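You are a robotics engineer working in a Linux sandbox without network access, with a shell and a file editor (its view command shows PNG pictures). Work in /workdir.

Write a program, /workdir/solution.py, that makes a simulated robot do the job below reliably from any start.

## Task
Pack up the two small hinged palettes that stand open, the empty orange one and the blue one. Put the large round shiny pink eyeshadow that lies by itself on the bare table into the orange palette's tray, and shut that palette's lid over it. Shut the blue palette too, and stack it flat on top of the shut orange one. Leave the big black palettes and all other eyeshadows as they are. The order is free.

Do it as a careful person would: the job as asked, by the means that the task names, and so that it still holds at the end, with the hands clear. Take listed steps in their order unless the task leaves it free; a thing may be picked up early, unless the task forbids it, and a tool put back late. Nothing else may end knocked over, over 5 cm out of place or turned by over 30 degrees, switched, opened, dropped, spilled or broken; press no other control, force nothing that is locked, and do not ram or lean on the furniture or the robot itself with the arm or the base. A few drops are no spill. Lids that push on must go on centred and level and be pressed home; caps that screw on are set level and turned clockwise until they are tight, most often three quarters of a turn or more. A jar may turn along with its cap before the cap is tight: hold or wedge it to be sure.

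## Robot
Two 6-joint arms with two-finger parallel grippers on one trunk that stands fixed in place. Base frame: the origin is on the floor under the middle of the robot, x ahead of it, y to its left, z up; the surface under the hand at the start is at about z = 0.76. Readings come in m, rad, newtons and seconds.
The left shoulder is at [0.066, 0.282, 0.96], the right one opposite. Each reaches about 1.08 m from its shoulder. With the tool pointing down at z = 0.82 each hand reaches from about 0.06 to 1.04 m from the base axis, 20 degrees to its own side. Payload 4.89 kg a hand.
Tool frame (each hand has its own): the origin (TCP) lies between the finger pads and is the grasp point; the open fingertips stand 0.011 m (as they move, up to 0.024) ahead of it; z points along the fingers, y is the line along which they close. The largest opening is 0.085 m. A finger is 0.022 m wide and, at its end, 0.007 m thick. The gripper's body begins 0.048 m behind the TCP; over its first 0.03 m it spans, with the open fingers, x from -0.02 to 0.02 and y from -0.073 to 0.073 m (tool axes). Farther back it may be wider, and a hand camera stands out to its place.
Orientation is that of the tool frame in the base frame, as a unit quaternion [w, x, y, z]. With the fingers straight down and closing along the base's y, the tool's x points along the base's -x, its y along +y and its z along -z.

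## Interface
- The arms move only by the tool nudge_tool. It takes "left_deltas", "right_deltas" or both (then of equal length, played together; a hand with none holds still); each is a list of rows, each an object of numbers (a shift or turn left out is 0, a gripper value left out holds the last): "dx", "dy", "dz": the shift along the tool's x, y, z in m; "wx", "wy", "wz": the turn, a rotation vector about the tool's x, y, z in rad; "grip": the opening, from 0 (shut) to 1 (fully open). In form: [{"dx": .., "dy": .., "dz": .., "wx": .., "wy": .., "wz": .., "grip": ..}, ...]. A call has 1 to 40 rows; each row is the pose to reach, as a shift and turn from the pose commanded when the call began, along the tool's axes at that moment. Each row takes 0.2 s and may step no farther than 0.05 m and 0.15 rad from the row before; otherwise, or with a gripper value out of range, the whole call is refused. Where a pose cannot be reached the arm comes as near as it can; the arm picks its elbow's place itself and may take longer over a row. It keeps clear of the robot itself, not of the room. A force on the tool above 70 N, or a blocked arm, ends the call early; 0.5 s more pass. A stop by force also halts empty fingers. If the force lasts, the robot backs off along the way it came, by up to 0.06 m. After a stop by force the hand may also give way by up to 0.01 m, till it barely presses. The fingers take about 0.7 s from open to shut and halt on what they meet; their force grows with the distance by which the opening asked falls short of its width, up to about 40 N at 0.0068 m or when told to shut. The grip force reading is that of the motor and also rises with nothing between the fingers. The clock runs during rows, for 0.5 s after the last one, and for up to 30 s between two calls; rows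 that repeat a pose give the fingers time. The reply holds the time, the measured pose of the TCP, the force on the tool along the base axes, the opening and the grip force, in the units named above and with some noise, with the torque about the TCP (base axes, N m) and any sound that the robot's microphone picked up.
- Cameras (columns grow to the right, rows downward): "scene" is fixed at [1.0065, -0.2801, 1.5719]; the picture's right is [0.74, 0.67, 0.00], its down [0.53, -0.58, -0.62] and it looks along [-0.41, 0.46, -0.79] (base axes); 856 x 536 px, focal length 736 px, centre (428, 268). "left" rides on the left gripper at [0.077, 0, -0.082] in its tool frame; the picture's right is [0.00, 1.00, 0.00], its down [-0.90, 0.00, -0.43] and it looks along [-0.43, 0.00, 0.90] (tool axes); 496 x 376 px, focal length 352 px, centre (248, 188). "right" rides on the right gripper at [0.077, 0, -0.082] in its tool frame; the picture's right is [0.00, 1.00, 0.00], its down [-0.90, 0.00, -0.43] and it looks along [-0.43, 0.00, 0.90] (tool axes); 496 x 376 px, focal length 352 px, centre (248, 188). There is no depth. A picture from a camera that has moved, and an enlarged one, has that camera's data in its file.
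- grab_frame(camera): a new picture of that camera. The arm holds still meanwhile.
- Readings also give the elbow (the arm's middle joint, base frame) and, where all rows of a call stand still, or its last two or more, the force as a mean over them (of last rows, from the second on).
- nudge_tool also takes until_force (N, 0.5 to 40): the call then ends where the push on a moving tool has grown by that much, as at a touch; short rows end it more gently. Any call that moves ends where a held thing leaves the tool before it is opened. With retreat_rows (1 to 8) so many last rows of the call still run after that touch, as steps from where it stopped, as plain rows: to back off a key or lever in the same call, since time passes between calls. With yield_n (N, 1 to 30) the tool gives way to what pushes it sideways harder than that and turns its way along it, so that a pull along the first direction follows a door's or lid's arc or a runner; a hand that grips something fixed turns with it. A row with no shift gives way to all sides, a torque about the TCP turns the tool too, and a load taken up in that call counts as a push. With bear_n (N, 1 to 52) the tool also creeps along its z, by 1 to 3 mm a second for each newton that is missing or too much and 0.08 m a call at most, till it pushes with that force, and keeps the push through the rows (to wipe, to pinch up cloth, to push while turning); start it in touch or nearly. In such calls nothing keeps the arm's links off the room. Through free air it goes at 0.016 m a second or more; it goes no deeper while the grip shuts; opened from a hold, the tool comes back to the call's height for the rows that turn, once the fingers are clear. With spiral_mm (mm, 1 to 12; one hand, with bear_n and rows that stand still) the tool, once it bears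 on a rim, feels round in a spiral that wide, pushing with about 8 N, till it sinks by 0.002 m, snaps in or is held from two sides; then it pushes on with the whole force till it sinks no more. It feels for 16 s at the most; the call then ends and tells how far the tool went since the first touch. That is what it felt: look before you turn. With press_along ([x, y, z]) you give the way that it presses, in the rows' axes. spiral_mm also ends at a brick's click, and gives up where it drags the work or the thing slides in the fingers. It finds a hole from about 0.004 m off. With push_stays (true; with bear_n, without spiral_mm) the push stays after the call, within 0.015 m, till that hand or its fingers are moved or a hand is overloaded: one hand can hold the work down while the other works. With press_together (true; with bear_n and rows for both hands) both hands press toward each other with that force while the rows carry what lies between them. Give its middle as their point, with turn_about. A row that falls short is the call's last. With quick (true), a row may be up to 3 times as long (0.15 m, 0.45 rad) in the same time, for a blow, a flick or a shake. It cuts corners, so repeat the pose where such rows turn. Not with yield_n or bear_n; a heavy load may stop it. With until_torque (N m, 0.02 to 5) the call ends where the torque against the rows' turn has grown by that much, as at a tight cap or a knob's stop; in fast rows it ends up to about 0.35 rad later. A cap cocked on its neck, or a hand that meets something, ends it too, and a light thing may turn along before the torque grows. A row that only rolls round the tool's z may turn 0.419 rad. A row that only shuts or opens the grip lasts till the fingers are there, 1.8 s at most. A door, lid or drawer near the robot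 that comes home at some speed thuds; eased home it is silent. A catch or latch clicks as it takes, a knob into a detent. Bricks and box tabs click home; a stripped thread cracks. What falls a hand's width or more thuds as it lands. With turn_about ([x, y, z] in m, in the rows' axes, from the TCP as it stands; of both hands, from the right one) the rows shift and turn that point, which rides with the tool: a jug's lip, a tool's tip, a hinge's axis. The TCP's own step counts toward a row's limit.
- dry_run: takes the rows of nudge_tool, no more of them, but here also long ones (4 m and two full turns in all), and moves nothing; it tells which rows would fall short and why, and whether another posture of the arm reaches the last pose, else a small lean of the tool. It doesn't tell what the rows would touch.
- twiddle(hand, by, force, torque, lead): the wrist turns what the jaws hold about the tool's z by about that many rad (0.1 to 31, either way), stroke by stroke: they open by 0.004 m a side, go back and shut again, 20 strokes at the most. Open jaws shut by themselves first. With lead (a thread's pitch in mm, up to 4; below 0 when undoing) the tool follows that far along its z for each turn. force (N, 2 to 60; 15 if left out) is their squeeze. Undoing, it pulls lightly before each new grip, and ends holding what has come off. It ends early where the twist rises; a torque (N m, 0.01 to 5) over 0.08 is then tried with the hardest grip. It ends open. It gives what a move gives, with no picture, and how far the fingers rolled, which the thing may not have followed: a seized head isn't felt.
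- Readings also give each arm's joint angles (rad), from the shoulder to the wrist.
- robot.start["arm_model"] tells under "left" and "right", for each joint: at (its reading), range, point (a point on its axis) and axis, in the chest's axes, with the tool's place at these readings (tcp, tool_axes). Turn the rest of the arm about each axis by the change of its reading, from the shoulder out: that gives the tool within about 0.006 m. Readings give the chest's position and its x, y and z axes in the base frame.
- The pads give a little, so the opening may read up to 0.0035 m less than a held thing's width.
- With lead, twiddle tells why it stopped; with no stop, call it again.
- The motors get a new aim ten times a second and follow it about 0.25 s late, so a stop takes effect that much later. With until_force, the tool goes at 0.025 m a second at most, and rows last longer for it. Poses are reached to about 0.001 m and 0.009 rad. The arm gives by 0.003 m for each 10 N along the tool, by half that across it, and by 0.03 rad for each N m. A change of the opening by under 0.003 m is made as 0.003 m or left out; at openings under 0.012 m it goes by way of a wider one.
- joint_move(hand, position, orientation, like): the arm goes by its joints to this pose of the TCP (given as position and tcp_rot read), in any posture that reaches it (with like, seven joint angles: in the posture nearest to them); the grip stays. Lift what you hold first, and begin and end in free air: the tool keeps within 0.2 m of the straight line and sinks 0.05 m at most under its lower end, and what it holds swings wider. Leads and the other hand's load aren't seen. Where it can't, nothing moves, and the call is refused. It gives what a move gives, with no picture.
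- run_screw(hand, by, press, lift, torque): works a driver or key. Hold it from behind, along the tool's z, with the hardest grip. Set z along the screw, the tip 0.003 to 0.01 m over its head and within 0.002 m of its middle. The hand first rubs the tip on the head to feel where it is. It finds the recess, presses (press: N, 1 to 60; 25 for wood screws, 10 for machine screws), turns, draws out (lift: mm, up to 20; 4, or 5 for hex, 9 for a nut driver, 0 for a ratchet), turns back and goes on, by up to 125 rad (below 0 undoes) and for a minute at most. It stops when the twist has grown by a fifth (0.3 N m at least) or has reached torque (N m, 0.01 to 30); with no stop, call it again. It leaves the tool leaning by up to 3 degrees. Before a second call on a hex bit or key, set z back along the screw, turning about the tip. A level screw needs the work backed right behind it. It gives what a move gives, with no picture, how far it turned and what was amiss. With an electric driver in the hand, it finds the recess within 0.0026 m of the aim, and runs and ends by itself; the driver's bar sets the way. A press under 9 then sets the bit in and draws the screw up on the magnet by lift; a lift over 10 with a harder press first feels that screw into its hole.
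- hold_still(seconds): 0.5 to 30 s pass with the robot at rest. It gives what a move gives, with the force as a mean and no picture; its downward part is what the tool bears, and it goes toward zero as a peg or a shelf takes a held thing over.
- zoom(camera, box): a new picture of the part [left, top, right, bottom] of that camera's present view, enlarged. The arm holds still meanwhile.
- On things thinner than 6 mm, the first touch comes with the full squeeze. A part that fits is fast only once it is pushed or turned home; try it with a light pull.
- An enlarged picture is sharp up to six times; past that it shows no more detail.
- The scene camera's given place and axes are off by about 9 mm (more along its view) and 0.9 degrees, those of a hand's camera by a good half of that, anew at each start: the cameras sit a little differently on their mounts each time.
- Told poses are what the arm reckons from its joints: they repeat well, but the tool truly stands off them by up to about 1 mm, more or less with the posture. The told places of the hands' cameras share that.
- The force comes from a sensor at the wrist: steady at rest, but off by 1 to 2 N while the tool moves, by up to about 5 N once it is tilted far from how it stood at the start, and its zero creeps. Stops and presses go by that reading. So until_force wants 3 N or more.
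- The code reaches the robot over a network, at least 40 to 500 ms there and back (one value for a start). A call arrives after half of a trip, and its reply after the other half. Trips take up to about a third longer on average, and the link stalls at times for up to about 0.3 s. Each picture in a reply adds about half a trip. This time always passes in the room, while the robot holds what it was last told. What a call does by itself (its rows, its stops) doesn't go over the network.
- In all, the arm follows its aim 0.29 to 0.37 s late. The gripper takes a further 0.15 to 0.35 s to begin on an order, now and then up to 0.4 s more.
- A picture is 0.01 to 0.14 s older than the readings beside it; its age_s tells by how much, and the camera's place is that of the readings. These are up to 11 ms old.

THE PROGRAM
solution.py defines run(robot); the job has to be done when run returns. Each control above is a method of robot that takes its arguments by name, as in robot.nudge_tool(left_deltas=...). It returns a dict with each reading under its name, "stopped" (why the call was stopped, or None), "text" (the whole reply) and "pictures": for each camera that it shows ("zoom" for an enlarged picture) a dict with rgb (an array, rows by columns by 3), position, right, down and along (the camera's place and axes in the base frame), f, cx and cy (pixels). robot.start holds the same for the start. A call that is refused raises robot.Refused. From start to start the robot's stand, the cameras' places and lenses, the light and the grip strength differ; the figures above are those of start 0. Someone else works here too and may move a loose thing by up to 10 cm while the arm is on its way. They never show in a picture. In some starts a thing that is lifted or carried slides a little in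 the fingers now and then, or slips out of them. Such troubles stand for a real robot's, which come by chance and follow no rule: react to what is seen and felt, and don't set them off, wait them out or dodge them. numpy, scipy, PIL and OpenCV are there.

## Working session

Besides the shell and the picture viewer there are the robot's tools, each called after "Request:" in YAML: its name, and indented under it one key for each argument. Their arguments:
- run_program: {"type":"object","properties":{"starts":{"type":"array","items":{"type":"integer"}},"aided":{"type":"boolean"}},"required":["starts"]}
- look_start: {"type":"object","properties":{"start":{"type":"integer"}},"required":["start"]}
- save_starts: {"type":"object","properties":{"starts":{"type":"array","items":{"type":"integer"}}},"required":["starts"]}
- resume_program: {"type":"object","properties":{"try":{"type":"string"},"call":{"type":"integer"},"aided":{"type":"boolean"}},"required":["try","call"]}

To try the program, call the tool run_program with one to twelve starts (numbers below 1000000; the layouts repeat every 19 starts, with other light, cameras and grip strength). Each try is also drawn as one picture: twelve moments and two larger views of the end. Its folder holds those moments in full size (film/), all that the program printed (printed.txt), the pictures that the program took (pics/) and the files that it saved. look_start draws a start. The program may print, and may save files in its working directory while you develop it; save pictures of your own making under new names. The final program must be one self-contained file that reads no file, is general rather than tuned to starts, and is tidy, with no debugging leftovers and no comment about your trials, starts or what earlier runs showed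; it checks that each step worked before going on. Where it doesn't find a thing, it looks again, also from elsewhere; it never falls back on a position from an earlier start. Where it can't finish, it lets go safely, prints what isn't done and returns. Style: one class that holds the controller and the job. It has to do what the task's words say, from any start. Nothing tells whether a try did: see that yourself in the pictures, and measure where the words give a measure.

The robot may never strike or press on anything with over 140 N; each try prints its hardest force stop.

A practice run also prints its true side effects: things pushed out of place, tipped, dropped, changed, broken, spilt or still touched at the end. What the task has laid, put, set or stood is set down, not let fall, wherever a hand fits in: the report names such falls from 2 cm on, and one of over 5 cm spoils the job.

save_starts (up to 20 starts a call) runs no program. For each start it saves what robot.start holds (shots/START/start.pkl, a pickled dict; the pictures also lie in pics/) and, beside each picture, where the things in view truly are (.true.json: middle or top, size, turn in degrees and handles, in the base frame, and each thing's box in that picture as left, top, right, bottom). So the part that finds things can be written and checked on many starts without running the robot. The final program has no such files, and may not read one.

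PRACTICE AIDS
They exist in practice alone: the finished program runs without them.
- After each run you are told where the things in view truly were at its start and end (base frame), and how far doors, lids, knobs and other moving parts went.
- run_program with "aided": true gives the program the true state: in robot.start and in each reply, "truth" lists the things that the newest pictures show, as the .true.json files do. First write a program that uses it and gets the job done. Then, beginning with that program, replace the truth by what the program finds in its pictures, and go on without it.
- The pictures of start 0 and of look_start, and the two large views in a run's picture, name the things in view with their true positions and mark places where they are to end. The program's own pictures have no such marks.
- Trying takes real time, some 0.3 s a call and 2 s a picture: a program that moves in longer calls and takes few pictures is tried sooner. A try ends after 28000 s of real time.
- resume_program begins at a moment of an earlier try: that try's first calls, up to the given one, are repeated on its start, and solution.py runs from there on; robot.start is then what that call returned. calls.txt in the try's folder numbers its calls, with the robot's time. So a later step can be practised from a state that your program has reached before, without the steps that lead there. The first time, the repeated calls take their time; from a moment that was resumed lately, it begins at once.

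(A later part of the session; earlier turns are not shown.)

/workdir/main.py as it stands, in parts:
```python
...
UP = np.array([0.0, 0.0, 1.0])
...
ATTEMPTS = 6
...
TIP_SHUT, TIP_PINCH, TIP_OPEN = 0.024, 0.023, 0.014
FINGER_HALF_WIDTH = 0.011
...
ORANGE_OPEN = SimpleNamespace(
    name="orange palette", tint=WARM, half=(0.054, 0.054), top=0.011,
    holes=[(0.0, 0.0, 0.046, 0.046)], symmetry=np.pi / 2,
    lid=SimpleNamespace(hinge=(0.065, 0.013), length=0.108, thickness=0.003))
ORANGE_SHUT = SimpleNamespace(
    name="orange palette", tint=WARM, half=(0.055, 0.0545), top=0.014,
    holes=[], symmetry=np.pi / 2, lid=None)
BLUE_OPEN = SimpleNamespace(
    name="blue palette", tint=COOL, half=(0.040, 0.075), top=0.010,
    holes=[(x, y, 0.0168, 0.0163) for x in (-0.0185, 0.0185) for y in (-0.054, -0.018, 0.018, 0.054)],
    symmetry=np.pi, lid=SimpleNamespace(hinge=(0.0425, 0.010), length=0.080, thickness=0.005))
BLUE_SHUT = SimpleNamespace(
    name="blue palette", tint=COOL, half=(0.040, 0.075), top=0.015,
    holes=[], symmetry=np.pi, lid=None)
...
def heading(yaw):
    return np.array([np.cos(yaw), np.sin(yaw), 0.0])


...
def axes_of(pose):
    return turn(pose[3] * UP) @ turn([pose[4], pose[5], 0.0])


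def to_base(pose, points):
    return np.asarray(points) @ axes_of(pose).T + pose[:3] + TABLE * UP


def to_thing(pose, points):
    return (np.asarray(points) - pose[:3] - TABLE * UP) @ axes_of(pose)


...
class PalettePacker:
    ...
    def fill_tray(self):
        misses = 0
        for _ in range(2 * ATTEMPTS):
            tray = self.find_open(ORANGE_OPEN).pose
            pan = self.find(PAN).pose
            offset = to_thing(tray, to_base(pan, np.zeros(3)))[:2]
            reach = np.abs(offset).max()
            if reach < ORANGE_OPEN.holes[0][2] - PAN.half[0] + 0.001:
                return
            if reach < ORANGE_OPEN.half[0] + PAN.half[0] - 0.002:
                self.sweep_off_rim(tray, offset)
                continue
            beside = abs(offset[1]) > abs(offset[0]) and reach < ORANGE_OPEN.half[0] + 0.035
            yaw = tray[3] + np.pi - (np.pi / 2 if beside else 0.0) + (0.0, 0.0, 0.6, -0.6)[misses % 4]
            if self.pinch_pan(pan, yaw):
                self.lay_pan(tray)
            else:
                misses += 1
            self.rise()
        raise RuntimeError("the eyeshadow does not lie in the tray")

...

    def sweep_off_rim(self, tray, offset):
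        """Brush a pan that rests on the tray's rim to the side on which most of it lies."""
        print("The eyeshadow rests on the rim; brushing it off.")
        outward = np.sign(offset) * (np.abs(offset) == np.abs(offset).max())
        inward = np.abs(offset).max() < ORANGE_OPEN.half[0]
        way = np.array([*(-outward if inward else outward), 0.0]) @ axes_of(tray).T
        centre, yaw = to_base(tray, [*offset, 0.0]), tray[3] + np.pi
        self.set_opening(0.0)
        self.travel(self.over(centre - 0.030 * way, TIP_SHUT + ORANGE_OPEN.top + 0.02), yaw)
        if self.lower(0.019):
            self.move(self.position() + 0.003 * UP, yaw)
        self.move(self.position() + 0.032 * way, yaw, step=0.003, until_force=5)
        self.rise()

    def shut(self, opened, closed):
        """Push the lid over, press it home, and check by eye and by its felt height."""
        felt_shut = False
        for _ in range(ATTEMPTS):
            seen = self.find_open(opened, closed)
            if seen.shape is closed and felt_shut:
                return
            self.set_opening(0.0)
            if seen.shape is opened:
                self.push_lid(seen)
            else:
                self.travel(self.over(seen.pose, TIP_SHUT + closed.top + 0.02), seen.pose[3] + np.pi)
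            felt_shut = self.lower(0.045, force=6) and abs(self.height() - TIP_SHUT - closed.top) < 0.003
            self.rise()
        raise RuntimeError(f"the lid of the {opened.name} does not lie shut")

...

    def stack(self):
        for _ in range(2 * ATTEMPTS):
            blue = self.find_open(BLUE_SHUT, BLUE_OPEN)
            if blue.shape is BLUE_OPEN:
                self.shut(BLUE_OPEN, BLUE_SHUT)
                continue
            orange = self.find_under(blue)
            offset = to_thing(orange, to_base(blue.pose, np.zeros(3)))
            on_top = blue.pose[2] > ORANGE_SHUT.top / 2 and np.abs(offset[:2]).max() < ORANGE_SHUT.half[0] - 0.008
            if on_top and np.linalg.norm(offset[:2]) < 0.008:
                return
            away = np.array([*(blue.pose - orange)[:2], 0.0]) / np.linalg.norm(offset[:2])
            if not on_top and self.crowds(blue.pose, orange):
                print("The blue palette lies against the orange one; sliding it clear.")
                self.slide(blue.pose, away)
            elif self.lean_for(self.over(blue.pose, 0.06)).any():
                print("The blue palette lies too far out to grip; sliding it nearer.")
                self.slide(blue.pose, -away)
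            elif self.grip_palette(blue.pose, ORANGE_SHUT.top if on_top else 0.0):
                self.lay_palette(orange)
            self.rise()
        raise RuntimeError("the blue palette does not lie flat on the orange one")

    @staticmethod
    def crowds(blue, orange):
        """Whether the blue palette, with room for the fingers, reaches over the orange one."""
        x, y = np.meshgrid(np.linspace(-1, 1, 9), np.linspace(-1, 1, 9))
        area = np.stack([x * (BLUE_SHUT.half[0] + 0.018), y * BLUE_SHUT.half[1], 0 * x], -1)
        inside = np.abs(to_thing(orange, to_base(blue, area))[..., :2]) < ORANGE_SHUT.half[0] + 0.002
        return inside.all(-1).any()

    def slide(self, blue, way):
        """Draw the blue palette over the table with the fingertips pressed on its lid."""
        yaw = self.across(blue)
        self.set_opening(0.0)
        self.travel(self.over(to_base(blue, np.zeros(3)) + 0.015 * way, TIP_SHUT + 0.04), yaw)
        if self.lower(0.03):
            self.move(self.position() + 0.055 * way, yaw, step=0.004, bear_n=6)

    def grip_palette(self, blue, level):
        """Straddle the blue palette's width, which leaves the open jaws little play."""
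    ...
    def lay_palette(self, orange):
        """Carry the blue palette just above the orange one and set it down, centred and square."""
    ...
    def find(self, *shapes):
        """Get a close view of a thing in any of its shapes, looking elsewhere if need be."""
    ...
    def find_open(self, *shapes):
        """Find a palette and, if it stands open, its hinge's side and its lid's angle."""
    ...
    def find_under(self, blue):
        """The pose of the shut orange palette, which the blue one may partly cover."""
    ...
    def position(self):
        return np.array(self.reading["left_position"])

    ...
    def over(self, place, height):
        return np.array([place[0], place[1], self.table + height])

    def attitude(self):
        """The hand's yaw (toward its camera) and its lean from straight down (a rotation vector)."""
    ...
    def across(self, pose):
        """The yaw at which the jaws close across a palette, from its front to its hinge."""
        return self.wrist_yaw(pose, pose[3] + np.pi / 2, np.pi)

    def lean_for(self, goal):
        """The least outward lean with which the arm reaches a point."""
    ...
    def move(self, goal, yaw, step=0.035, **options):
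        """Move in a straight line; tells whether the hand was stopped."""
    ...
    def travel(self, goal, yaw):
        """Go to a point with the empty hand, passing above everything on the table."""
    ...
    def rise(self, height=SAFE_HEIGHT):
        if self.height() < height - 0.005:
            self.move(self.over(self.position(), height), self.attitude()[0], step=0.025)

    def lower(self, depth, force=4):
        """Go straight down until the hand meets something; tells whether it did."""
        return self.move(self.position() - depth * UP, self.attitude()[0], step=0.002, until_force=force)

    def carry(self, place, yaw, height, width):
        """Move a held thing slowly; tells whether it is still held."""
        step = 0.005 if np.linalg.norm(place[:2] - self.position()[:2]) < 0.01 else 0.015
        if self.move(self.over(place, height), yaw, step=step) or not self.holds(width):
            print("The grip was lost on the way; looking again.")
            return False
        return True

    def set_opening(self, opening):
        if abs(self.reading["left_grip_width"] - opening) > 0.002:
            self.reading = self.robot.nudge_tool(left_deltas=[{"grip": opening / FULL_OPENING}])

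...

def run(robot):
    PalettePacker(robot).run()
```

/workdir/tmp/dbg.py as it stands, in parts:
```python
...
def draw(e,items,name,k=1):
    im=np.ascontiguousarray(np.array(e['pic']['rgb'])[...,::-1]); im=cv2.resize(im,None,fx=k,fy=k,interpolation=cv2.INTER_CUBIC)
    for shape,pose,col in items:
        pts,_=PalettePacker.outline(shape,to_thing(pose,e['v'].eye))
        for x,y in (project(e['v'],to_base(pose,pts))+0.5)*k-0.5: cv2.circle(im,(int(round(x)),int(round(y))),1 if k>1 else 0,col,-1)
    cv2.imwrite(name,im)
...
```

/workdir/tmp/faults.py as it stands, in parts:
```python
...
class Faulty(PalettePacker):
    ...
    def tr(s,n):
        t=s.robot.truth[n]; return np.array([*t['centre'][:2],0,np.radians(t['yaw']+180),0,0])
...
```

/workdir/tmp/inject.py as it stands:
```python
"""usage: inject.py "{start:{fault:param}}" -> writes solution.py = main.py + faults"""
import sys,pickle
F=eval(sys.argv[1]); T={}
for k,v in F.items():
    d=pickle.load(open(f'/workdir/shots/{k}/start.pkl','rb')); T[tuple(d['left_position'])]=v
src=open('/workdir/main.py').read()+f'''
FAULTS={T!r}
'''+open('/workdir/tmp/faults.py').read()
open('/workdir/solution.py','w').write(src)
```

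Request:
run_program:
  starts: [0,1,2,3,4]
  aided: true

```text
start 0: the program ran to its end; ended at 99 s after 58 calls; force stops 0; side effects: none; picture: runs/011_start0/film.png
truly, at the start (base frame, m): round salmon metallic eyeshadow middle [0.643, -0.134, 0.762], turned -135.0 degrees; nine-pan palette top [0.735, 0.0, 0.764], turned -45.0 degrees; nine-pan palette lid middle [0.78, 0.045, 0.827], turned to 88.0 degrees (shut 0.0, open 180.0); ocean palette lid middle [0.933, 0.197, 0.809], turned to 100.1 degrees (shut 0.0, open 150.0); ocean palette middle [0.898, 0.163, 0.765], turned -135.0 degrees; nine-pan palette middle [0.735, 0.0, 0.765], turned -135.0 degrees; release button of the pan lifter middle [0.718, -0.293, 0.88], slid to -0.0 (shut 0.0, open 0.01); magnetic pan lifter middle [0.718, -0.293, 0.822], turned -135.0 degrees; lifter stand middle [0.718, -0.293, 0.782], turned -135.0 degrees; swatch tile middle [0.675, -0.364, 0.763], turned -135.0 degrees; shader brush middle [0.618, -0.408, 0.784], turned -45.0 degrees; blending brush middle [0.6, -0.426, 0.784], turned -45.0 degrees; brush rest middle [0.608, -0.417, 0.773], turned -135.0 degrees; round olive shimmer eyeshadow middle [0.885, -0.111, 0.766], turned -135.0 degrees; alcohol mister middle [0.841, -0.467, 0.817], turned -135.0 degrees; round khaki glitter eyeshadow middle [0.903, -0.13, 0.766], turned -135.0 degrees
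truly, at the end (base frame, m): round salmon metallic eyeshadow middle [0.729, -0.008, 0.766], turned -135.0 degrees; nine-pan palette top [0.735, 0.0, 0.764], turned -45.0 degrees; nine-pan palette lid middle [0.78, 0.045, 0.827], turned to 88.3 degrees (shut 0.0, open 180.0); ocean palette lid middle [0.933, 0.197, 0.809], turned to 100.1 degrees (shut 0.0, open 150.0); ocean palette middle [0.898, 0.163, 0.765], turned -135.0 degrees; nine-pan palette middle [0.735, 0.0, 0.765], turned -135.0 degrees; nine-pan palette spine middle [0.777, 0.042, 0.766], turned to 45.8 degrees (shut 0.0, open 90.0); round olive shimmer eyeshadow middle [0.885, -0.111, 0.766], turned -135.0 degrees; round olive satin eyeshadow middle [0.906, -0.094, 0.766], turned -135.0 degrees; square fern green matte eyeshadow middle [0.922, -0.073, 0.766], turned -135.0 degrees; square moss matte eyeshadow middle [0.927, -0.115, 0.766], turned -126.0 degrees; round jade satin eyeshadow middle [0.947, -0.061, 0.766], turned -135.0 degrees; round leaf green satin eyeshadow middle [0.941, -0.092, 0.766], turned -135.0 degrees; round mustard satin eyeshadow middle [0.958, -0.036, 0.766], turned -135.0 degrees; round jade satin eyeshadow middle [0.966, -0.08, 0.766], turned -135.0 degrees; round dusty butter satin eyeshadow middle [0.999, -0.033, 0.766], turned -135.0 degrees
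truly, parts that move: nine-pan palette lid turns from 0 (shut) to 180 (open) degrees: 88 at the start, 88 to 88.3 on the way, 88.3 at the end; ocean palette lid turns from 0 (shut) to 150 (open) degrees: 100.1 at the start, 100.1 to 100.1 on the way, 100.1 at the end; release button of the pan lifter slides from 0 (shut) to 10 (open) mm: -0 at the start, -0 to -0 on the way, -0 at the end; nine-pan palette spine turns from 0 (shut) to 90 (open) degrees: 46 at the start, 45.8 to 46 on the way, 45.8 at the end
faults {'pan': (-0.04, 0), 'only': 'pan'}
  stop: stopped in row 5 (left hand): the held thing left the tool; the comman 50.2
  t 64 saw [-0.147 -0.029  0.   ] sup 1.00 true round [-0.147 -0.028  0.002] yaw -135.0 tilt 0
  t 96 saw [-0.009 -0.002  0.   ] sup 1.00 true round [-0.01  -0.001  0.006] yaw -135.0 tilt 0
Not done: shut the orange palette; shut the blue palette; stack the blue palette on the orange one (only pan).

start 1: the program ran to its end; ended at 97 s after 61 calls; force stops 0; side effects: none; picture: runs/011_start1/film.png
truly, at the start (base frame, m): round salmon metallic eyeshadow middle [0.573, -0.134, 0.762], turned -135.0 degrees; nine-pan palette top [0.665, 0.0, 0.764], turned -45.0 degrees; nine-pan palette lid middle [0.709, 0.045, 0.827], turned to 88.0 degrees (shut 0.0, open 180.0); ocean palette lid middle [0.862, 0.197, 0.809], turned to 100.1 degrees (shut 0.0, open 150.0); ocean palette middle [0.827, 0.163, 0.765], turned -135.0 degrees; nine-pan palette middle [0.665, 0.0, 0.765], turned -135.0 degrees; release button of the pan lifter middle [0.647, -0.293, 0.88], slid to -0.0 (shut 0.0, open 0.01); magnetic pan lifter middle [0.647, -0.293, 0.822], turned -135.0 degrees; lifter stand middle [0.647, -0.293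, 0.782], turned -135.0 degrees; button of the alcohol mister middle [0.771, -0.467, 0.883], slid to -0.0 (shut 0.0, open 0.006); swatch tile middle [0.605, -0.364, 0.763], turned -135.0 degrees; alcohol mister middle [0.771, -0.467, 0.817], turned -135.0 degrees; shader brush middle [0.547, -0.408, 0.784], turned -45.0 degrees; round khaki glitter eyeshadow middle [0.832, -0.13, 0.766], turned -135.0 degrees; round olive shimmer eyeshadow middle [0.814, -0.111, 0.766], turned -135.0 degrees; round olive metallic eyeshadow middle [0.851, -0.149, 0.766], turned -135.0 degrees
truly, at the end (base frame, m): round salmon metallic eyeshadow middle [0.642, -0.023, 0.766], turned -134.0 degrees; nine-pan palette top [0.665, 0.0, 0.764], turned -45.0 degrees; nine-pan palette lid middle [0.709, 0.045, 0.827], turned to 88.0 degrees (shut 0.0, open 180.0); ocean palette lid middle [0.862, 0.197, 0.809], turned to 100.1 degrees (shut 0.0, open 150.0); ocean palette middle [0.827, 0.163, 0.765], turned -135.0 degrees; nine-pan palette middle [0.665, 0.0, 0.765], turned -135.0 degrees; nine-pan palette spine middle [0.706, 0.042, 0.766], turned to 46.0 degrees (shut 0.0, open 90.0); release button of the pan lifter middle [0.647, -0.293, 0.88], slid to -0.0 (shut 0.0, open 0.01); round olive shimmer eyeshadow middle [0.814, -0.111, 0.766], turned -135.0 degrees; magnetic pan lifter middle [0.647, -0.293, 0.822], turned -135.0 degrees; round olive satin eyeshadow middle [0.835, -0.094, 0.766], turned -135.0 degrees; round khaki glitter eyeshadow middle [0.832, -0.13, 0.766], turned -135.0 degrees; square fern green matte eyeshadow middle [0.851, -0.073, 0.766], turned -135.0 degrees; square moss matte eyeshadow middle [0.856, -0.115, 0.766], turned -126.0 degrees; round leaf green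 satin eyeshadow middle [0.87, -0.092, 0.766], turned -135.0 degrees; round jade satin eyeshadow middle [0.877, -0.061, 0.766], turned -135.0 degrees
truly, parts that move: nine-pan palette lid turns from 0 (shut) to 180 (open) degrees: 88 at the start, 88 to 88 on the way, 88 at the end; ocean palette lid turns from 0 (shut) to 150 (open) degrees: 100.1 at the start, 100.1 to 100.1 on the way, 100.1 at the end; release button of the pan lifter slides from 0 (shut) to 10 (open) mm: -0 at the start, -0 to -0 on the way, -0 at the end; button of the alcohol mister slides from 0 (shut) to 6 (open) mm: -0 at the start, -0 to -0 on the way, -0 at the end; glass of the table mirror turns from 0 (shut) to 60 (open) degrees: -0 at the start, -0 to -0 on the way, -0 at the end; nine-pan palette spine turns from 0 (shut) to 90 (open) degrees: 46 at the start, 46 to 46 on the way, 46 at the end
faults {'pan': (-0.05, 0), 'only': 'pan'}
The pink eyeshadow is not where it was; looking again.
  t 75 saw [-0.047  0.001  0.   ] sup 0.90 true round [-0.05   0.001  0.013] yaw -135.0 tilt 0
The eyeshadow rests on the rim; brushing it off.
  t 95 saw [-0.031 -0.     0.   ] sup 0.85 true round [-0.033  0.     0.006] yaw -134.0 tilt 0
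Not done: shut the orange palette; shut the blue palette; stack the blue palette on the orange one (only pan).

start 2: the program ran to its end; ended at 110 s after 69 calls; force stops 0; side effects: none; picture: runs/011_start2/film.png
truly, at the start (base frame, m): round salmon metallic eyeshadow middle [0.608, -0.17, 0.762], turned -135.0 degrees; nine-pan palette top [0.7, -0.035, 0.764], turned -45.0 degrees; nine-pan palette lid middle [0.745, 0.01, 0.827], turned to 88.0 degrees (shut 0.0, open 180.0); ocean palette lid middle [0.897, 0.162, 0.809], turned to 100.1 degrees (shut 0.0, open 150.0); ocean palette middle [0.863, 0.127, 0.765], turned -135.0 degrees; nine-pan palette middle [0.7, -0.035, 0.765], turned -135.0 degrees; release button of the pan lifter middle [0.682, -0.329, 0.88], slid to -0.0 (shut 0.0, open 0.01); magnetic pan lifter middle [0.682, -0.329, 0.822], turned -135.0 degrees; lifter stand middle [0.682, -0.329, 0.782], turned -135.0 degrees; shader brush middle [0.582, -0.443, 0.784], turned -45.0 degrees; swatch tile middle [0.64, -0.399, 0.763], turned -135.0 degrees; blending brush middle [0.564, -0.462, 0.784], turned -45.0 degrees; brush rest middle [0.573, -0.452, 0.773], turned -135.0 degrees; face cloth middle [0.425, -0.321, 0.763], its own corners [[0.428, -0.173, 0.763], [0.279, -0.313, 0.763], [0.42, -0.462, 0.763], [0.568, -0.322, 0.764]], 100% lying open; alcohol mister middle [0.806, -0.502, 0.817], turned -135.0 degrees; round olive shimmer eyeshadow middle [0.85, -0.146, 0.766], turned -135.0 degrees
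truly, at the end (base frame, m): round salmon metallic eyeshadow middle [0.693, -0.043, 0.766], turned -135.0 degrees; nine-pan palette top [0.7, -0.035, 0.764], turned -45.0 degrees; nine-pan palette lid middle [0.745, 0.01, 0.827], turned to 88.3 degrees (shut 0.0, open 180.0); ocean palette lid middle [0.897, 0.162, 0.809], turned to 100.1 degrees (shut 0.0, open 150.0); ocean palette middle [0.863, 0.127, 0.765], turned -135.0 degrees; nine-pan palette middle [0.7, -0.035, 0.765], turned -135.0 degrees; nine-pan palette spine middle [0.742, 0.006, 0.766], turned to 45.9 degrees (shut 0.0, open 90.0); round olive shimmer eyeshadow middle [0.85, -0.146, 0.766], turned -135.0 degrees; round olive satin eyeshadow middle [0.87, -0.13, 0.766], turned -135.0 degrees; square fern green matte eyeshadow middle [0.886, -0.108, 0.766], turned -135.0 degrees; square moss matte eyeshadow middle [0.892, -0.151, 0.766], turned -126.0 degrees; round jade satin eyeshadow middle [0.912, -0.096, 0.766], turned -135.0 degrees; round leaf green satin eyeshadow middle [0.906, -0.127, 0.766], turned -135.0 degrees; round mustard satin eyeshadow middle [0.923, -0.072, 0.766], turned -135.0 degrees; magnetic pan lifter middle [0.682, -0.329, 0.822], turned -135.0 degrees; round jade satin eyeshadow middle [0.931, -0.115, 0.766], turned -135.0 degrees
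truly, parts that move: nine-pan palette lid turns from 0 (shut) to 180 (open) degrees: 88 at the start, 88 to 88.3 on the way, 88.3 at the end; ocean palette lid turns from 0 (shut) to 150 (open) degrees: 100.1 at the start, 100.1 to 100.1 on the way, 100.1 at the end; release button of the pan lifter slides from 0 (shut) to 10 (open) mm: -0 at the start, -0 to -0 on the way, -0 at the end; nine-pan palette spine turns from 0 (shut) to 90 (open) degrees: 46 at the start, 45.9 to 46 on the way, 45.9 at the end
faults {'pan': (-0.06, 0), 'only': 'pan'}
  t 61 saw [-0.061 -0.     0.   ] sup 0.90 true round [-0.062 -0.001  0.008] yaw -134.0 tilt 32
The eyeshadow rests on the rim; brushing it off.
  t 80 saw [-0.068 -0.     0.   ] sup 1.00 true round [-0.068 -0.001  0.002] yaw -135.0 tilt 0
  t 108 saw [-0.01  0.    0.  ] sup 1.00 true round [-0.011 -0.001  0.006] yaw -135.0 tilt 0
Not done: shut the orange palette; shut the blue palette; stack the blue palette on the orange one (only pan).

start 3: the program ran to its end; ended at 464 s after 185 calls; force stops 0; side effects: none; picture: runs/011_start3/film.png
truly, at the start (base frame, m): round salmon metallic eyeshadow middle [0.643, -0.134, 0.762], turned -135.0 degrees; nine-pan palette top [0.735, 0.0, 0.764], turned -45.0 degrees; nine-pan palette lid middle [0.78, 0.045, 0.827], turned to 88.0 degrees (shut 0.0, open 180.0); ocean palette lid middle [0.933, 0.197, 0.809], turned to 100.1 degrees (shut 0.0, open 150.0); ocean palette middle [0.898, 0.163, 0.765], turned -135.0 degrees; nine-pan palette middle [0.735, 0.0, 0.765], turned -135.0 degrees; release button of the pan lifter middle [0.718, -0.293, 0.88], slid to -0.0 (shut 0.0, open 0.01); face cloth middle [0.46, -0.286, 0.763], its own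 corners [[0.463, -0.137, 0.763], [0.315, -0.277, 0.763], [0.455, -0.427, 0.763], [0.603, -0.287, 0.764]], 100% lying open; magnetic pan lifter middle [0.718, -0.293, 0.822], turned -135.0 degrees; lifter stand middle [0.718, -0.293, 0.782], turned -135.0 degrees; shader brush middle [0.618, -0.408, 0.784], turned -45.0 degrees; swatch tile middle [0.675, -0.364, 0.763], turned -135.0 degrees; brush rest middle [0.608, -0.417, 0.773], turned -135.0 degrees; blending brush middle [0.6, -0.426, 0.784], turned -45.0 degrees; nine-pan palette spine middle [0.777, 0.042, 0.766], turned to 46.0 degrees (shut 0.0, open 90.0); round olive shimmer eyeshadow middle [0.885, -0.111, 0.766], turned -135.0 degrees
truly, at the end (base frame, m): round salmon metallic eyeshadow middle [0.643, -0.134, 0.762], turned -135.0 degrees; nine-pan palette top [0.735, 0.0, 0.764], turned -45.0 degrees; nine-pan palette lid middle [0.735, 0.0, 0.773], turned to -0.0 degrees (shut 0.0, open 180.0); ocean palette lid middle [0.783, 0.047, 0.784], turned to -0.0 degrees (shut 0.0, open 150.0); ocean palette middle [0.782, 0.046, 0.777], turned -135.0 degrees; nine-pan palette middle [0.735, 0.0, 0.765], turned -135.0 degrees; round mustard satin eyeshadow middle [0.958, -0.036, 0.766], turned -135.0 degrees; round chartreuse shimmer eyeshadow middle [0.977, -0.018, 0.766], turned -135.0 degrees; square fern green matte eyeshadow middle [0.922, -0.073, 0.766], turned -135.0 degrees; round jade satin eyeshadow middle [0.947, -0.061, 0.766], turned -135.0 degrees; round olive satin eyeshadow middle [0.906, -0.094, 0.766], turned -135.0 degrees; round dusty butter satin eyeshadow middle [0.999, -0.033, 0.766], turned -135.0 degrees; round olive shimmer eyeshadow middle [0.885, -0.111, 0.766], turned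 -135.0 degrees; round leaf green satin eyeshadow middle [0.941, -0.092, 0.766], turned -135.0 degrees; round light sage satin eyeshadow middle [1.021, -0.017, 0.766], turned -135.0 degrees; round jade satin eyeshadow middle [0.966, -0.08, 0.766], turned -135.0 degrees
truly, parts that move: nine-pan palette lid turns from 0 (shut) to 180 (open) degrees: 88 at the start, -0 to 88 on the way, -0 at the end; ocean palette lid turns from 0 (shut) to 150 (open) degrees: 100.1 at the start, -0 to 100.1 on the way, -0 at the end; release button of the pan lifter slides from 0 (shut) to 10 (open) mm: -0 at the start, -0 to -0 on the way, -0 at the end; nine-pan palette spine turns from 0 (shut) to 90 (open) degrees: 46 at the start, 46 to 90 on the way, 90 at the end; crocodile grain palette lid turns from 0 (shut) to 180 (open) degrees: 180 at the start, 180 to 180 on the way, 180 at the end; patchwork palette spine turns from 0 (shut) to 90 (open) degrees: 0.6 at the start, 0.6 to 0.6 on the way, 0.6 at the end; crocodile grain palette spine turns from 0 (shut) to 90 (open) degrees: -0 at the start, -0 to -0 on the way, -0 at the end
faults {'blue': (0.062, 0), 'only': 'blue'}
  t 150 saw [0.069 0.001 0.011] sup 1.00 true ocean [ 0.064 -0.001  0.017] yaw -135.0 tilt 17
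The blue palette lies against the orange one; sliding it clear.
  t 179 saw [0.069 0.001 0.011] sup 1.00 true ocean [ 0.064 -0.001  0.017] yaw -135.0 tilt 17
The blue palette lies against the orange one; sliding it clear.
  t 208 saw [0.069 0.    0.01 ] sup 1.00 true ocean [ 0.064 -0.001  0.017] yaw -135.0 tilt 17
The blue palette lies against the orange one; sliding it clear.
  t 236 saw [0.069 0.001 0.01 ] sup 1.00 true ocean [ 0.064 -0.001  0.017] yaw -135.0 tilt 17
The blue palette lies against the orange one; sliding it clear.
  t 264 saw [0.069 0.    0.011] sup 1.00 true ocean [ 0.064 -0.001  0.017] yaw -135.0 tilt 17
The blue palette lies against the orange one; sliding it clear.
  t 294 saw [0.069 0.    0.01 ] sup 1.00 true ocean [ 0.064 -0.001  0.017] yaw -135.0 tilt 17
The blue palette lies against the orange one; sliding it clear.
  t 323 saw [0.069 0.    0.01 ] sup 1.00 true ocean [ 0.064 -0.001  0.017] yaw -135.0 tilt 17
The blue palette lies against the orange one; sliding it clear.
  t 351 saw [0.069 0.    0.01 ] sup 1.00 true ocean [ 0.064 -0.001  0.017] yaw -135.0 tilt 17
The blue palette lies against the orange one; sliding it clear.
  t 380 saw [0.07  0.    0.011] sup 1.00 true ocean [ 0.065 -0.001  0.017] yaw -135.0 tilt 17
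The blue palette lies against the orange one; sliding it clear.
  t 409 saw [0.069 0.    0.01 ] sup 1.00 true ocean [ 0.066 -0.001  0.017] yaw -135.0 tilt 17
The blue palette lies against the orange one; sliding it clear.
  t 437 saw [0.069 0.    0.011] sup 1.00 true ocean [ 0.066 -0.001  0.017] yaw -135.0 tilt 17
The blue palette lies against the orange one; sliding it clear.
Not done: stack the blue palette on the orange one (the blue palette does not lie flat on the orange one).

start 4: the program ran to its end; ended at 407 s after 177 calls; force stops 0; side effects: none; picture: runs/011_start4/film.png
truly, at the start (base frame, m): round salmon metallic eyeshadow middle [0.573, -0.134, 0.762], turned -135.0 degrees; nine-pan palette top [0.665, 0.0, 0.764], turned -45.0 degrees; nine-pan palette lid middle [0.709, 0.045, 0.827], turned to 88.0 degrees (shut 0.0, open 180.0); ocean palette lid middle [0.862, 0.198, 0.809], turned to 100.1 degrees (shut 0.0, open 150.0); ocean palette middle [0.827, 0.163, 0.765], turned -135.0 degrees; nine-pan palette middle [0.665, 0.0, 0.765], turned -135.0 degrees; release button of the pan lifter middle [0.647, -0.293, 0.88], slid to -0.0 (shut 0.0, open 0.01); magnetic pan lifter middle [0.647, -0.293, 0.822], turned -135.0 degrees; lifter stand middle [0.647, -0.293, 0.782], turned -135.0 degrees; button of the alcohol mister middle [0.771, -0.467, 0.883], slid to -0.0 (shut 0.0, open 0.006); swatch tile middle [0.605, -0.364, 0.763], turned -135.0 degrees; shader brush middle [0.547, -0.408, 0.784], turned -45.0 degrees; blending brush middle [0.529, -0.426, 0.784], turned -45.0 degrees; brush rest middle [0.537, -0.417, 0.773], turned -135.0 degrees; alcohol mister middle [0.771, -0.467, 0.817], turned -135.0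 degrees; face cloth middle [0.389, -0.286, 0.763], its own corners [[0.392, -0.137, 0.763], [0.244, -0.277, 0.763], [0.385, -0.427, 0.763], [0.532, -0.287, 0.764]], 100% lying open
truly, at the end (base frame, m): round salmon metallic eyeshadow middle [0.573, -0.134, 0.762], turned -135.0 degrees; nine-pan palette top [0.665, 0.0, 0.764], turned -45.0 degrees; nine-pan palette lid middle [0.665, 0.0, 0.773], turned to -0.0 degrees (shut 0.0, open 180.0); ocean palette lid middle [0.729, 0.061, 0.78], turned to -0.0 degrees (shut 0.0, open 150.0); ocean palette middle [0.728, 0.06, 0.773], turned -135.0 degrees; nine-pan palette middle [0.665, 0.0, 0.765], turned -135.0 degrees; round mustard satin eyeshadow middle [0.887, -0.036, 0.766], turned -135.0 degrees; round jade satin eyeshadow middle [0.877, -0.061, 0.766], turned -135.0 degrees; square fern green matte eyeshadow middle [0.851, -0.073, 0.766], turned -135.0 degrees; round dusty butter satin eyeshadow middle [0.929, -0.033, 0.766], turned -135.0 degrees; round olive satin eyeshadow middle [0.835, -0.094, 0.766], turned -135.0 degrees; round light sage satin eyeshadow middle [0.951, -0.017, 0.766], turned -135.0 degrees; round leaf green satin eyeshadow middle [0.87, -0.091, 0.766], turned -135.0 degrees; round jade satin eyeshadow middle [0.895, -0.08, 0.766], turned -135.0 degrees; round olive shimmer eyeshadow middle [0.814, -0.111, 0.766], turned -135.0 degrees; round sand satin eyeshadow middle [0.943, -0.056, 0.766], turned -135.0 degrees
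truly, parts that move: nine-pan palette lid turns from 0 (shut) to 180 (open) degrees: 88 at the start, -0 to 88 on the way, -0 at the end; ocean palette lid turns from 0 (shut) to 150 (open) degrees: 100.1 at the start, -0 to 100.1 on the way, -0 at the end; release button of the pan lifter slides from 0 (shut) to 10 (open) mm: -0 at the start, -0 to -0 on the way, -0 at the end; button of the alcohol mister slides from 0 (shut) to 6 (open) mm: -0 at the start, -0 to -0 on the way, -0 at the end; nine-pan palette spine turns from 0 (shut) to 90 (open) degrees: 46 at the start, 46 to 90 on the way, 90 at the end
faults {'blue': (0.085, 0), 'only': 'blue'}
  t 118 saw [ 0.088 -0.002  0.008] sup 1.00 true ocean [ 0.086 -0.001  0.013] yaw -135.0 tilt 12
The blue palette lies against the orange one; sliding it clear.
  t 145 saw [ 0.088 -0.001  0.008] sup 1.00 true ocean [ 0.086 -0.001  0.013] yaw -135.0 tilt 12
The blue palette lies against the orange one; sliding it clear.
  t 172 saw [ 0.089 -0.001  0.008] sup 1.00 true ocean [ 0.086 -0.001  0.013] yaw -135.0 tilt 12
The blue palette lies against the orange one; sliding it clear.
  t 198 saw [ 0.089 -0.001  0.008] sup 1.00 true ocean [ 0.086 -0.001  0.013] yaw -135.0 tilt 12
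The blue palette lies against the orange one; sliding it clear.
  t 224 saw [ 0.089 -0.001  0.008] sup 1.00 true ocean [ 0.086 -0.001  0.013] yaw -135.0 tilt 12
The blue palette lies against the orange one; sliding it clear.
  t 251 saw [ 0.089 -0.001  0.008] sup 1.00 true ocean [ 0.086 -0.001  0.013] yaw -135.0 tilt 12
The blue palette lies against the orange one; sliding it clear.
  t 277 saw [ 0.089 -0.001  0.008] sup 1.00 true ocean [ 0.086 -0.001  0.013] yaw -135.0 tilt 11
The blue palette lies against the orange one; sliding it clear.
  t 304 saw [ 0.089 -0.001  0.008] sup 1.00 true ocean [ 0.086 -0.001  0.013] yaw -135.0 tilt 11
The blue palette lies against the orange one; sliding it clear.
  t 330 saw [ 0.089 -0.001  0.008] sup 1.00 true ocean [ 0.086 -0.001  0.013] yaw -135.0 tilt 11
The blue palette lies against the orange one; sliding it clear.
  t 356 saw [ 0.089 -0.002  0.008] sup 1.00 true ocean [ 0.086 -0.001  0.013] yaw -135.0 tilt 11
The blue palette lies against the orange one; sliding it clear.
  t 382 saw [ 0.089 -0.001  0.008] sup 1.00 true ocean [ 0.087 -0.002  0.013] yaw -135.0 tilt 11
The blue palette lies against the orange one; sliding it clear.
Not done: stack the blue palette on the orange one (the blue palette does not lie flat on the orange one).
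```

View /workdir/runs/011_start3/film.png

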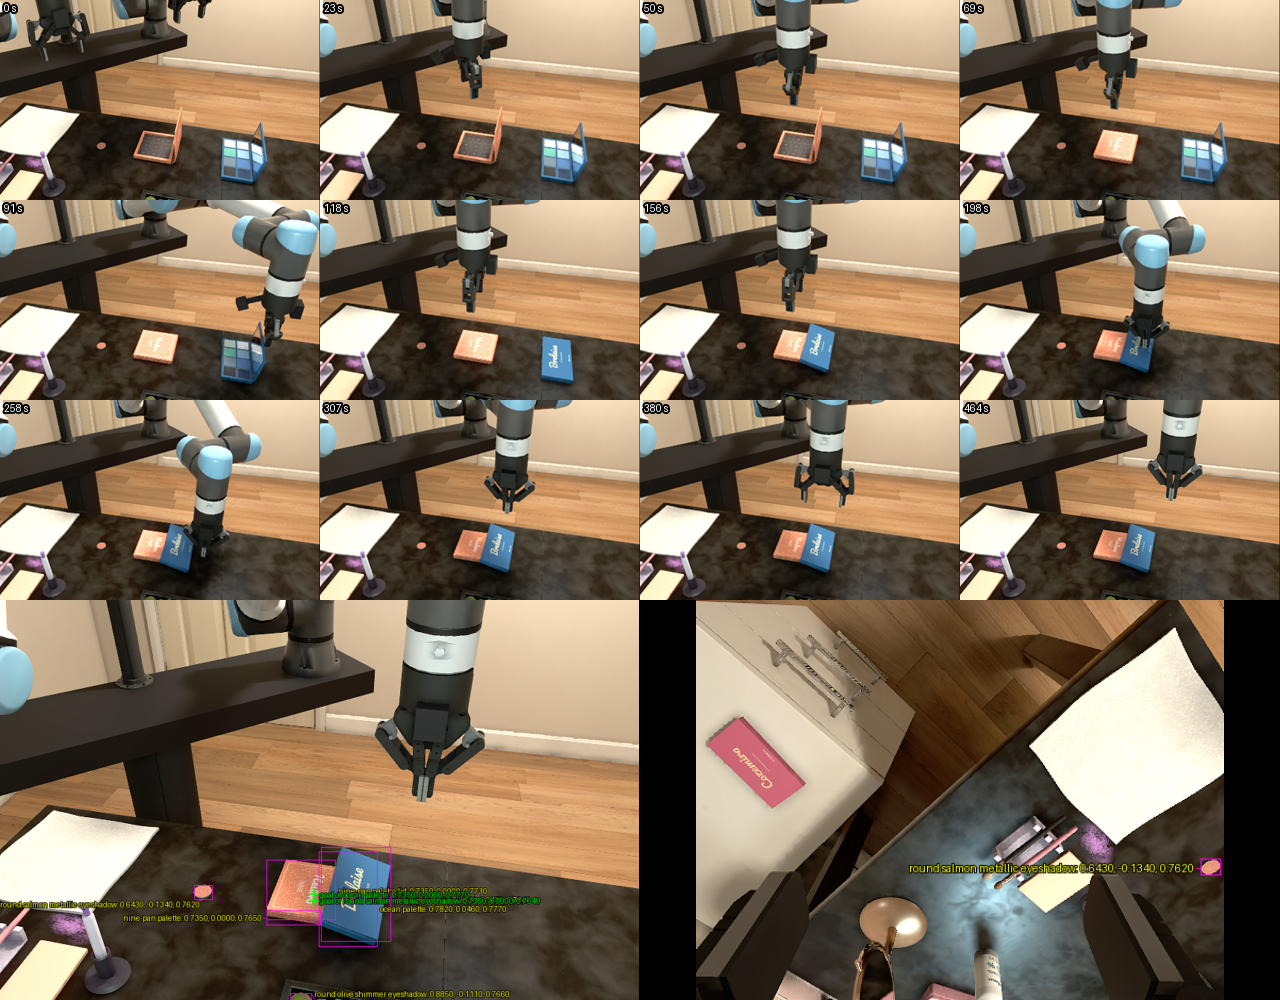

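```bash
cd /workdir/runs/011_start3 && awk '$2>135 && $2<182' calls.txt | tr '\n' ';'; echo; awk '$2>105 && $2<135' ../011_start4/calls.txt | tr '\n' ';'
```

```text
58 135.5 s nudge_tool;59 137.2 s nudge_tool;60 139.4 s nudge_tool;61 143.0 s nudge_tool;62 144.6 s nudge_tool;63 146.6 s nudge_tool;64 148.8 s nudge_tool;65 150.2 s nudge_tool;66 150.5 s grab_frame;67 156.1 s nudge_tool;68 156.5 s grab_frame;69 159.2 s nudge_tool;70 163.2 s nudge_tool;71 165.6 s nudge_tool;72 169.0 s nudge_tool;73 172.8 s nudge_tool;74 175.2 s nudge_tool;75 177.2 s nudge_tool;76 179.0 s nudge_tool;77 179.4 s grab_frame;
50 105.5 s nudge_tool;51 106.9 s nudge_tool;52 108.9 s nudge_tool;53 111.9 s nudge_tool;54 113.1 s nudge_tool;55 114.9 s nudge_tool;56 116.8 s nudge_tool;57 118.0 s nudge_tool;58 118.1 s grab_frame;59 123.5 s nudge_tool;60 123.6 s grab_frame;61 125.8 s nudge_tool;62 129.7 s nudge_tool;63 131.8 s nudge_tool;
```

```bash
cd /workdir && python3 - <<'EOF'
s=open('main.py').read()
a=s.index("    def sweep_off_rim("); b=s.index("    def shut(self")
s=s[:a]+'''    def brush_off_rim(self, tray, offset):
        """Brush a pan that rests on the tray's rim to the side on which most of it lies."""
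        print("The eyeshadow rests on the rim; brushing it off.")
        outward = np.sign(offset) * (np.abs(offset) == np.abs(offset).max())
        inward = np.abs(offset).max() < ORANGE_OPEN.half[0]
        way = np.array([*(-outward if inward else outward), 0.0]) @ axes_of(tray).T
        self.brush(to_base(tray, [*offset, 0.0]) - 0.030 * way, 0.034 * way, ORANGE_OPEN.top, tray[3] + np.pi)

'''+s[b:]
s=s.replace("self.sweep_off_rim(","self.brush_off_rim(")
a=s.index("    def stack(self"); b=s.index("    @staticmethod\n    def crowds")
s=s[:a]+'''    def stack(self):
        for _ in range(2 * ATTEMPTS):
            seen = self.find_open(BLUE_SHUT, BLUE_OPEN)
            if seen.shape is BLUE_OPEN:
                self.shut(BLUE_OPEN, BLUE_SHUT)
                continue
            blue, orange = seen.pose, self.find_under(seen)
            offset = to_thing(orange, to_base(blue, np.zeros(3)))[:2]
            raised = blue[2] > ORANGE_SHUT.top / 3 and self.crowds(blue, orange)
            on_top = raised and np.abs(offset).max() < ORANGE_SHUT.half[0] - 0.006
            if on_top and np.linalg.norm(offset) < 0.008:
                return
            if raised and not on_top:
                print("The blue palette leans on the orange one; pushing it off.")
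                way, half = self.way_apart(blue, orange)
                start = to_base(blue, np.zeros(3)) - (half + FINGER_HALF_WIDTH + 0.012) * way
                self.brush(start, 0.065 * way, ORANGE_SHUT.top + 0.001, self.across(blue))
            elif not raised and self.crowds(blue, orange):
                print("The blue palette lies against the orange one; drawing it clear.")
                self.draw(blue, self.way_apart(blue, orange)[0])
            elif not raised and self.lean_for(self.over(blue, 0.06)).any():
                print("The blue palette lies too far out to grip; drawing it nearer.")
                self.draw(blue, heading(np.arctan2(*(orange - blue)[1::-1])))
            elif self.grip_palette(blue, ORANGE_SHUT.top if on_top else 0.0):
                self.lay_palette(orange)
            self.rise()
        raise RuntimeError("the blue palette does not lie flat on the orange one")

    @staticmethod
    def way_apart(blue, orange):
        """The blue palette's own axis that leads soonest off the orange one, and its half size along it."""
        offset = to_thing(blue, to_base(orange, np.zeros(3)))[:2]
        axis = np.argmin(BLUE_SHUT.half - np.abs(offset))
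        return -np.sign(offset[axis]) * heading(blue[3] + axis * np.pi / 2), BLUE_SHUT.half[axis]

'''+s[b:]
s=s.replace("    def slide(self, blue, way):","    def draw(self, blue, way):")
s=s.replace("    def carry(self, place,",'''    def brush(self, start, stroke, level, yaw):
        """Push something aside with the shut fingertips, skimming over a surface at a level."""
        self.set_opening(0.0)
        self.travel(self.over(start, TIP_SHUT + level + 0.031), yaw)
        if self.lower(0.030):
            self.move(self.position() + 0.003 * UP, yaw)
        self.move(self.position() + stroke, yaw, step=0.003, until_force=5)
        self.rise()

    def carry(self, place,''')
open('main.py','w').write(s)
f=open('tmp/faults.py').read()
f=f.replace("def run(robot)",'''    def stack(s):
        for x,y,a,soft in s.f.get('drops',[]):
            b=s.find(BLUE_SHUT).pose
            if not s.grip_palette(b,0.014*(b[2]>0.007)): print('no grip'); s.rise(); continue
            yaw=s.across(s.tr(OR)); s.move(s.over(s.position(),0.042),s.attitude()[0],step=0.01)
            s.move(s.over(to_base(s.tr(OR),[x,y,0]),0.042),yaw+a,step=0.02)
            if soft: s.lower(0.03)
            s.known[BLUE_SHUT.name][:2]=s.position()[:2]; s.set_opening(0.085); s.rise(); s.verbose=True; print('DROP',x,y,a)
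            super().stack(); s.verbose=False
        if 'drops' not in s.f: super().stack()
def run(robot)''')
open('tmp/faults.py','w').write(f)
EOF
python3 tmp/inject.py "{1:{'pan':(-0.040,0),'drops':[(0.062,0,0,0),(0.085,0,0,0),(0.045,0.01,0.1,0)]},2:{'pan':(-0.044,-0.02),'aside':0.004,'drops':[(0.07,0.04,0.3,0),(0.054,0,0,0),(0.102,0,0,1)]}}"
```

```text
(no output)
```

Request:
run_program:
  starts: [1,2]
  aided: true

```text
start 1: the program ran to its end; ended at 262 s after 203 calls; force stops 0; side effects: none; picture: runs/012_start1/film.png
truly, at the start (base frame, m): round salmon metallic eyeshadow middle [0.573, -0.134, 0.762], turned -135.0 degrees; nine-pan palette top [0.665, 0.0, 0.764], turned -45.0 degrees; nine-pan palette lid middle [0.709, 0.045, 0.827], turned to 88.0 degrees (shut 0.0, open 180.0); ocean palette lid middle [0.862, 0.197, 0.809], turned to 100.1 degrees (shut 0.0, open 150.0); ocean palette middle [0.827, 0.163, 0.765], turned -135.0 degrees; nine-pan palette middle [0.665, 0.0, 0.765], turned -135.0 degrees; release button of the pan lifter middle [0.647, -0.293, 0.88], slid to -0.0 (shut 0.0, open 0.01); magnetic pan lifter middle [0.647, -0.293, 0.822], turned -135.0 degrees; lifter stand middle [0.647, -0.293, 0.782], turned -135.0 degrees; button of the alcohol mister middle [0.771, -0.467, 0.883], slid to -0.0 (shut 0.0, open 0.006); swatch tile middle [0.605, -0.364, 0.763], turned -135.0 degrees; alcohol mister middle [0.771, -0.467, 0.817], turned -135.0 degrees; shader brush middle [0.547, -0.408, 0.784], turned -45.0 degrees; round khaki glitter eyeshadow middle [0.832, -0.13, 0.766], turned -135.0 degrees; round olive shimmer eyeshadow middle [0.814, -0.111, 0.766], turned -135.0 degrees; round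 olive metallic eyeshadow middle [0.851, -0.149, 0.766], turned -135.0 degrees
truly, at the end (base frame, m): round salmon metallic eyeshadow middle [0.637, -0.028, 0.77], turned -135.0 degrees; nine-pan palette top [0.665, 0.0, 0.764], turned -45.0 degrees; nine-pan palette lid middle [0.709, 0.045, 0.827], turned to 88.0 degrees (shut 0.0, open 180.0); ocean palette lid middle [0.862, 0.197, 0.809], turned to 100.1 degrees (shut 0.0, open 150.0); ocean palette middle [0.827, 0.163, 0.765], turned -135.0 degrees; nine-pan palette middle [0.665, 0.0, 0.765], turned -135.0 degrees; round light sage satin eyeshadow middle [0.951, -0.017, 0.766], turned -135.0 degrees; round dusty ice mint satin eyeshadow middle [0.929, -0.002, 0.766], turned -135.0 degrees; square deep ivory satin eyeshadow middle [0.969, -0.037, 0.766], turned -130.0 degrees; round dusty butter satin eyeshadow middle [0.929, -0.033, 0.766], turned -135.0 degrees; round chartreuse shimmer eyeshadow middle [0.906, -0.018, 0.766], turned -135.0 degrees; round ivory satin eyeshadow middle [0.989, -0.055, 0.766], turned -135.0 degrees; round sand satin eyeshadow middle [0.943, -0.056, 0.766], turned -135.0 degrees; square light mustard satin eyeshadow middle [0.967, -0.07, 0.766], turned -137.0 degrees; round mustard satin eyeshadow middle [0.887, -0.036, 0.766], turned -135.0 degrees; round coral matte eyeshadow middle [1.066, -0.003, 0.766], turned -135.0 degrees
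truly, parts that move: nine-pan palette lid turns from 0 (shut) to 180 (open) degrees: 88 at the start, 88 to 88 on the way, 88 at the end; ocean palette lid turns from 0 (shut) to 150 (open) degrees: 100.1 at the start, 100.1 to 100.1 on the way, 100.1 at the end; release button of the pan lifter slides from 0 (shut) to 10 (open) mm: -0 at the start, -0 to -0 on the way, -0 at the end; button of the alcohol mister slides from 0 (shut) to 6 (open) mm: -0 at the start, -0 to -0 on the way, -0 at the end; glass of the table mirror turns from 0 (shut) to 60 (open) degrees: -0 at the start, -0 to -0 on the way, -0 at the end; nine-pan palette spine turns from 0 (shut) to 90 (open) degrees: 46 at the start, 46 to 46 on the way, 46 at the end; crocodile grain palette spine turns from 0 (shut) to 90 (open) degrees: -0 at the start, -0 to -0 on the way, -0 at the end
faults {'pan': (-0.04, 0), 'drops': [(0.062, 0, 0, 0), (0.085, 0, 0, 0), (0.045, 0.01, 0.1, 0)]}
  t 85 saw [ 0.386 -0.348  0.   ] sup 1.00 true round [-0.04  0.    0.01] yaw -135.0 tilt 21
  t 106 saw [ 0.389 -0.346  0.   ] sup 1.00 true round [-0.04  0.    0.01] yaw -135.0 tilt 21
The pink eyeshadow is not where it was; looking again.
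  t 121 saw [ 0.389 -0.346  0.   ] sup 1.00 true round [-0.04  0.    0.01] yaw -135.0 tilt 21
  t 143 saw [ 0.389 -0.346  0.   ] sup 0.95 true round [-0.04  0.    0.01] yaw -135.0 tilt 21
The pink eyeshadow is not where it was; looking again.
  t 156 saw [ 0.389 -0.346  0.   ] sup 0.95 true round [-0.04  0.    0.01] yaw -135.0 tilt 21
The pink eyeshadow is not where it was; looking again.
  t 170 saw [ 0.389 -0.346  0.   ] sup 0.97 true round [-0.04  0.    0.01] yaw -135.0 tilt 21
The pink eyeshadow is not where it was; looking again.
  t 184 saw [ 0.389 -0.347  0.   ] sup 1.00 true round [-0.04  0.    0.01] yaw -135.0 tilt 21
  t 205 saw [ 0.389 -0.346  0.   ] sup 0.97 true round [-0.04  0.    0.01] yaw -135.0 tilt 21
The pink eyeshadow is not where it was; looking again.
  t 219 saw [ 0.389 -0.346  0.   ] sup 0.97 true round [-0.04  0.    0.01] yaw -135.0 tilt 21
The pink eyeshadow is not where it was; looking again.
  t 232 saw [ 0.389 -0.346  0.   ] sup 0.97 true round [-0.04  0.    0.01] yaw -135.0 tilt 21
The pink eyeshadow is not where it was; looking again.
  t 246 saw [ 0.389 -0.347  0.   ] sup 1.00 true round [-0.04  0.    0.01] yaw -135.0 tilt 21
Not done: put the pink eyeshadow into the tray; shut the orange palette; shut the blue palette; stack the blue palette on the orange one (the eyeshadow does not lie in the tray).

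start 2: the program ran to its end; ended at 94 s after 58 calls; force stops 0; side effects: none; picture: runs/012_start2/film.png
truly, at the start (base frame, m): round salmon metallic eyeshadow middle [0.608, -0.17, 0.762], turned -135.0 degrees; nine-pan palette top [0.7, -0.035, 0.764], turned -45.0 degrees; nine-pan palette lid middle [0.745, 0.01, 0.827], turned to 88.0 degrees (shut 0.0, open 180.0); ocean palette lid middle [0.897, 0.162, 0.809], turned to 100.1 degrees (shut 0.0, open 150.0); ocean palette middle [0.863, 0.127, 0.765], turned -135.0 degrees; nine-pan palette middle [0.7, -0.035, 0.765], turned -135.0 degrees; release button of the pan lifter middle [0.682, -0.329, 0.88], slid to -0.0 (shut 0.0, open 0.01); magnetic pan lifter middle [0.682, -0.329, 0.822], turned -135.0 degrees; lifter stand middle [0.682, -0.329, 0.782], turned -135.0 degrees; shader brush middle [0.582, -0.443, 0.784], turned -45.0 degrees; swatch tile middle [0.64, -0.399, 0.763], turned -135.0 degrees; blending brush middle [0.564, -0.462, 0.784], turned -45.0 degrees; brush rest middle [0.573, -0.452, 0.773], turned -135.0 degrees; face cloth middle [0.425, -0.321, 0.763], its own corners [[0.428, -0.173, 0.763], [0.279, -0.313, 0.763], [0.42, -0.462, 0.763], [0.568, -0.322, 0.764]], 100% lying open; alcohol mister middle [0.806, -0.502, 0.817], turned -135.0 degrees; round olive shimmer eyeshadow middle [0.85, -0.146, 0.766], turned -135.0 degrees
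truly, at the end (base frame, m): round salmon metallic eyeshadow middle [0.684, -0.08, 0.771], turned -135.0 degrees; nine-pan palette top [0.7, -0.035, 0.764], turned -45.0 degrees; nine-pan palette lid middle [0.745, 0.01, 0.827], turned to 88.0 degrees (shut 0.0, open 180.0); ocean palette lid middle [0.897, 0.162, 0.809], turned to 100.1 degrees (shut 0.0, open 150.0); ocean palette middle [0.863, 0.127, 0.765], turned -135.0 degrees; nine-pan palette middle [0.7, -0.035, 0.765], turned -135.0 degrees; blending brush middle [0.564, -0.462, 0.784], turned -45.0 degrees; shader brush middle [0.582, -0.443, 0.784], turned -45.0 degrees; brush rest middle [0.573, -0.452, 0.773], turned -135.0 degrees; face cloth middle [0.425, -0.321, 0.763], its own corners [[0.428, -0.173, 0.763], [0.279, -0.313, 0.763], [0.42, -0.462, 0.763], [0.568, -0.322, 0.764]], 100% lying open; glass of the table mirror middle [0.728, -0.657, 0.91], turned to -0.0 degrees (shut 0.0, open 60.0)
truly, parts that move: nine-pan palette lid turns from 0 (shut) to 180 (open) degrees: 88 at the start, 88 to 88 on the way, 88 at the end; ocean palette lid turns from 0 (shut) to 150 (open) degrees: 100.1 at the start, 100.1 to 100.1 on the way, 100.1 at the end; release button of the pan lifter slides from 0 (shut) to 10 (open) mm: -0 at the start, -0 to -0 on the way, -0 at the end; nine-pan palette spine turns from 0 (shut) to 90 (open) degrees: 46 at the start, 46 to 46 on the way, 46 at the end; glass of the table mirror turns from 0 (shut) to 60 (open) degrees: -0 at the start, -0 to -0 on the way, -0 at the end
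faults {'pan': (-0.044, -0.02), 'aside': 0.004, 'drops': [(0.07, 0.04, 0.3, 0), (0.054, 0, 0, 0), (0.102, 0, 0, 1)]}
  lost round [-0.043 -0.021  0.011] yaw -135.0 tilt 27 ocean [ 0.23  -0.001  0.005] yaw -135.0 tilt 0
Not done: put the pink eyeshadow into the tray; shut the orange palette; shut the blue palette; stack the blue palette on the orange one (the pink eyeshadow is nowhere to be seen).
```

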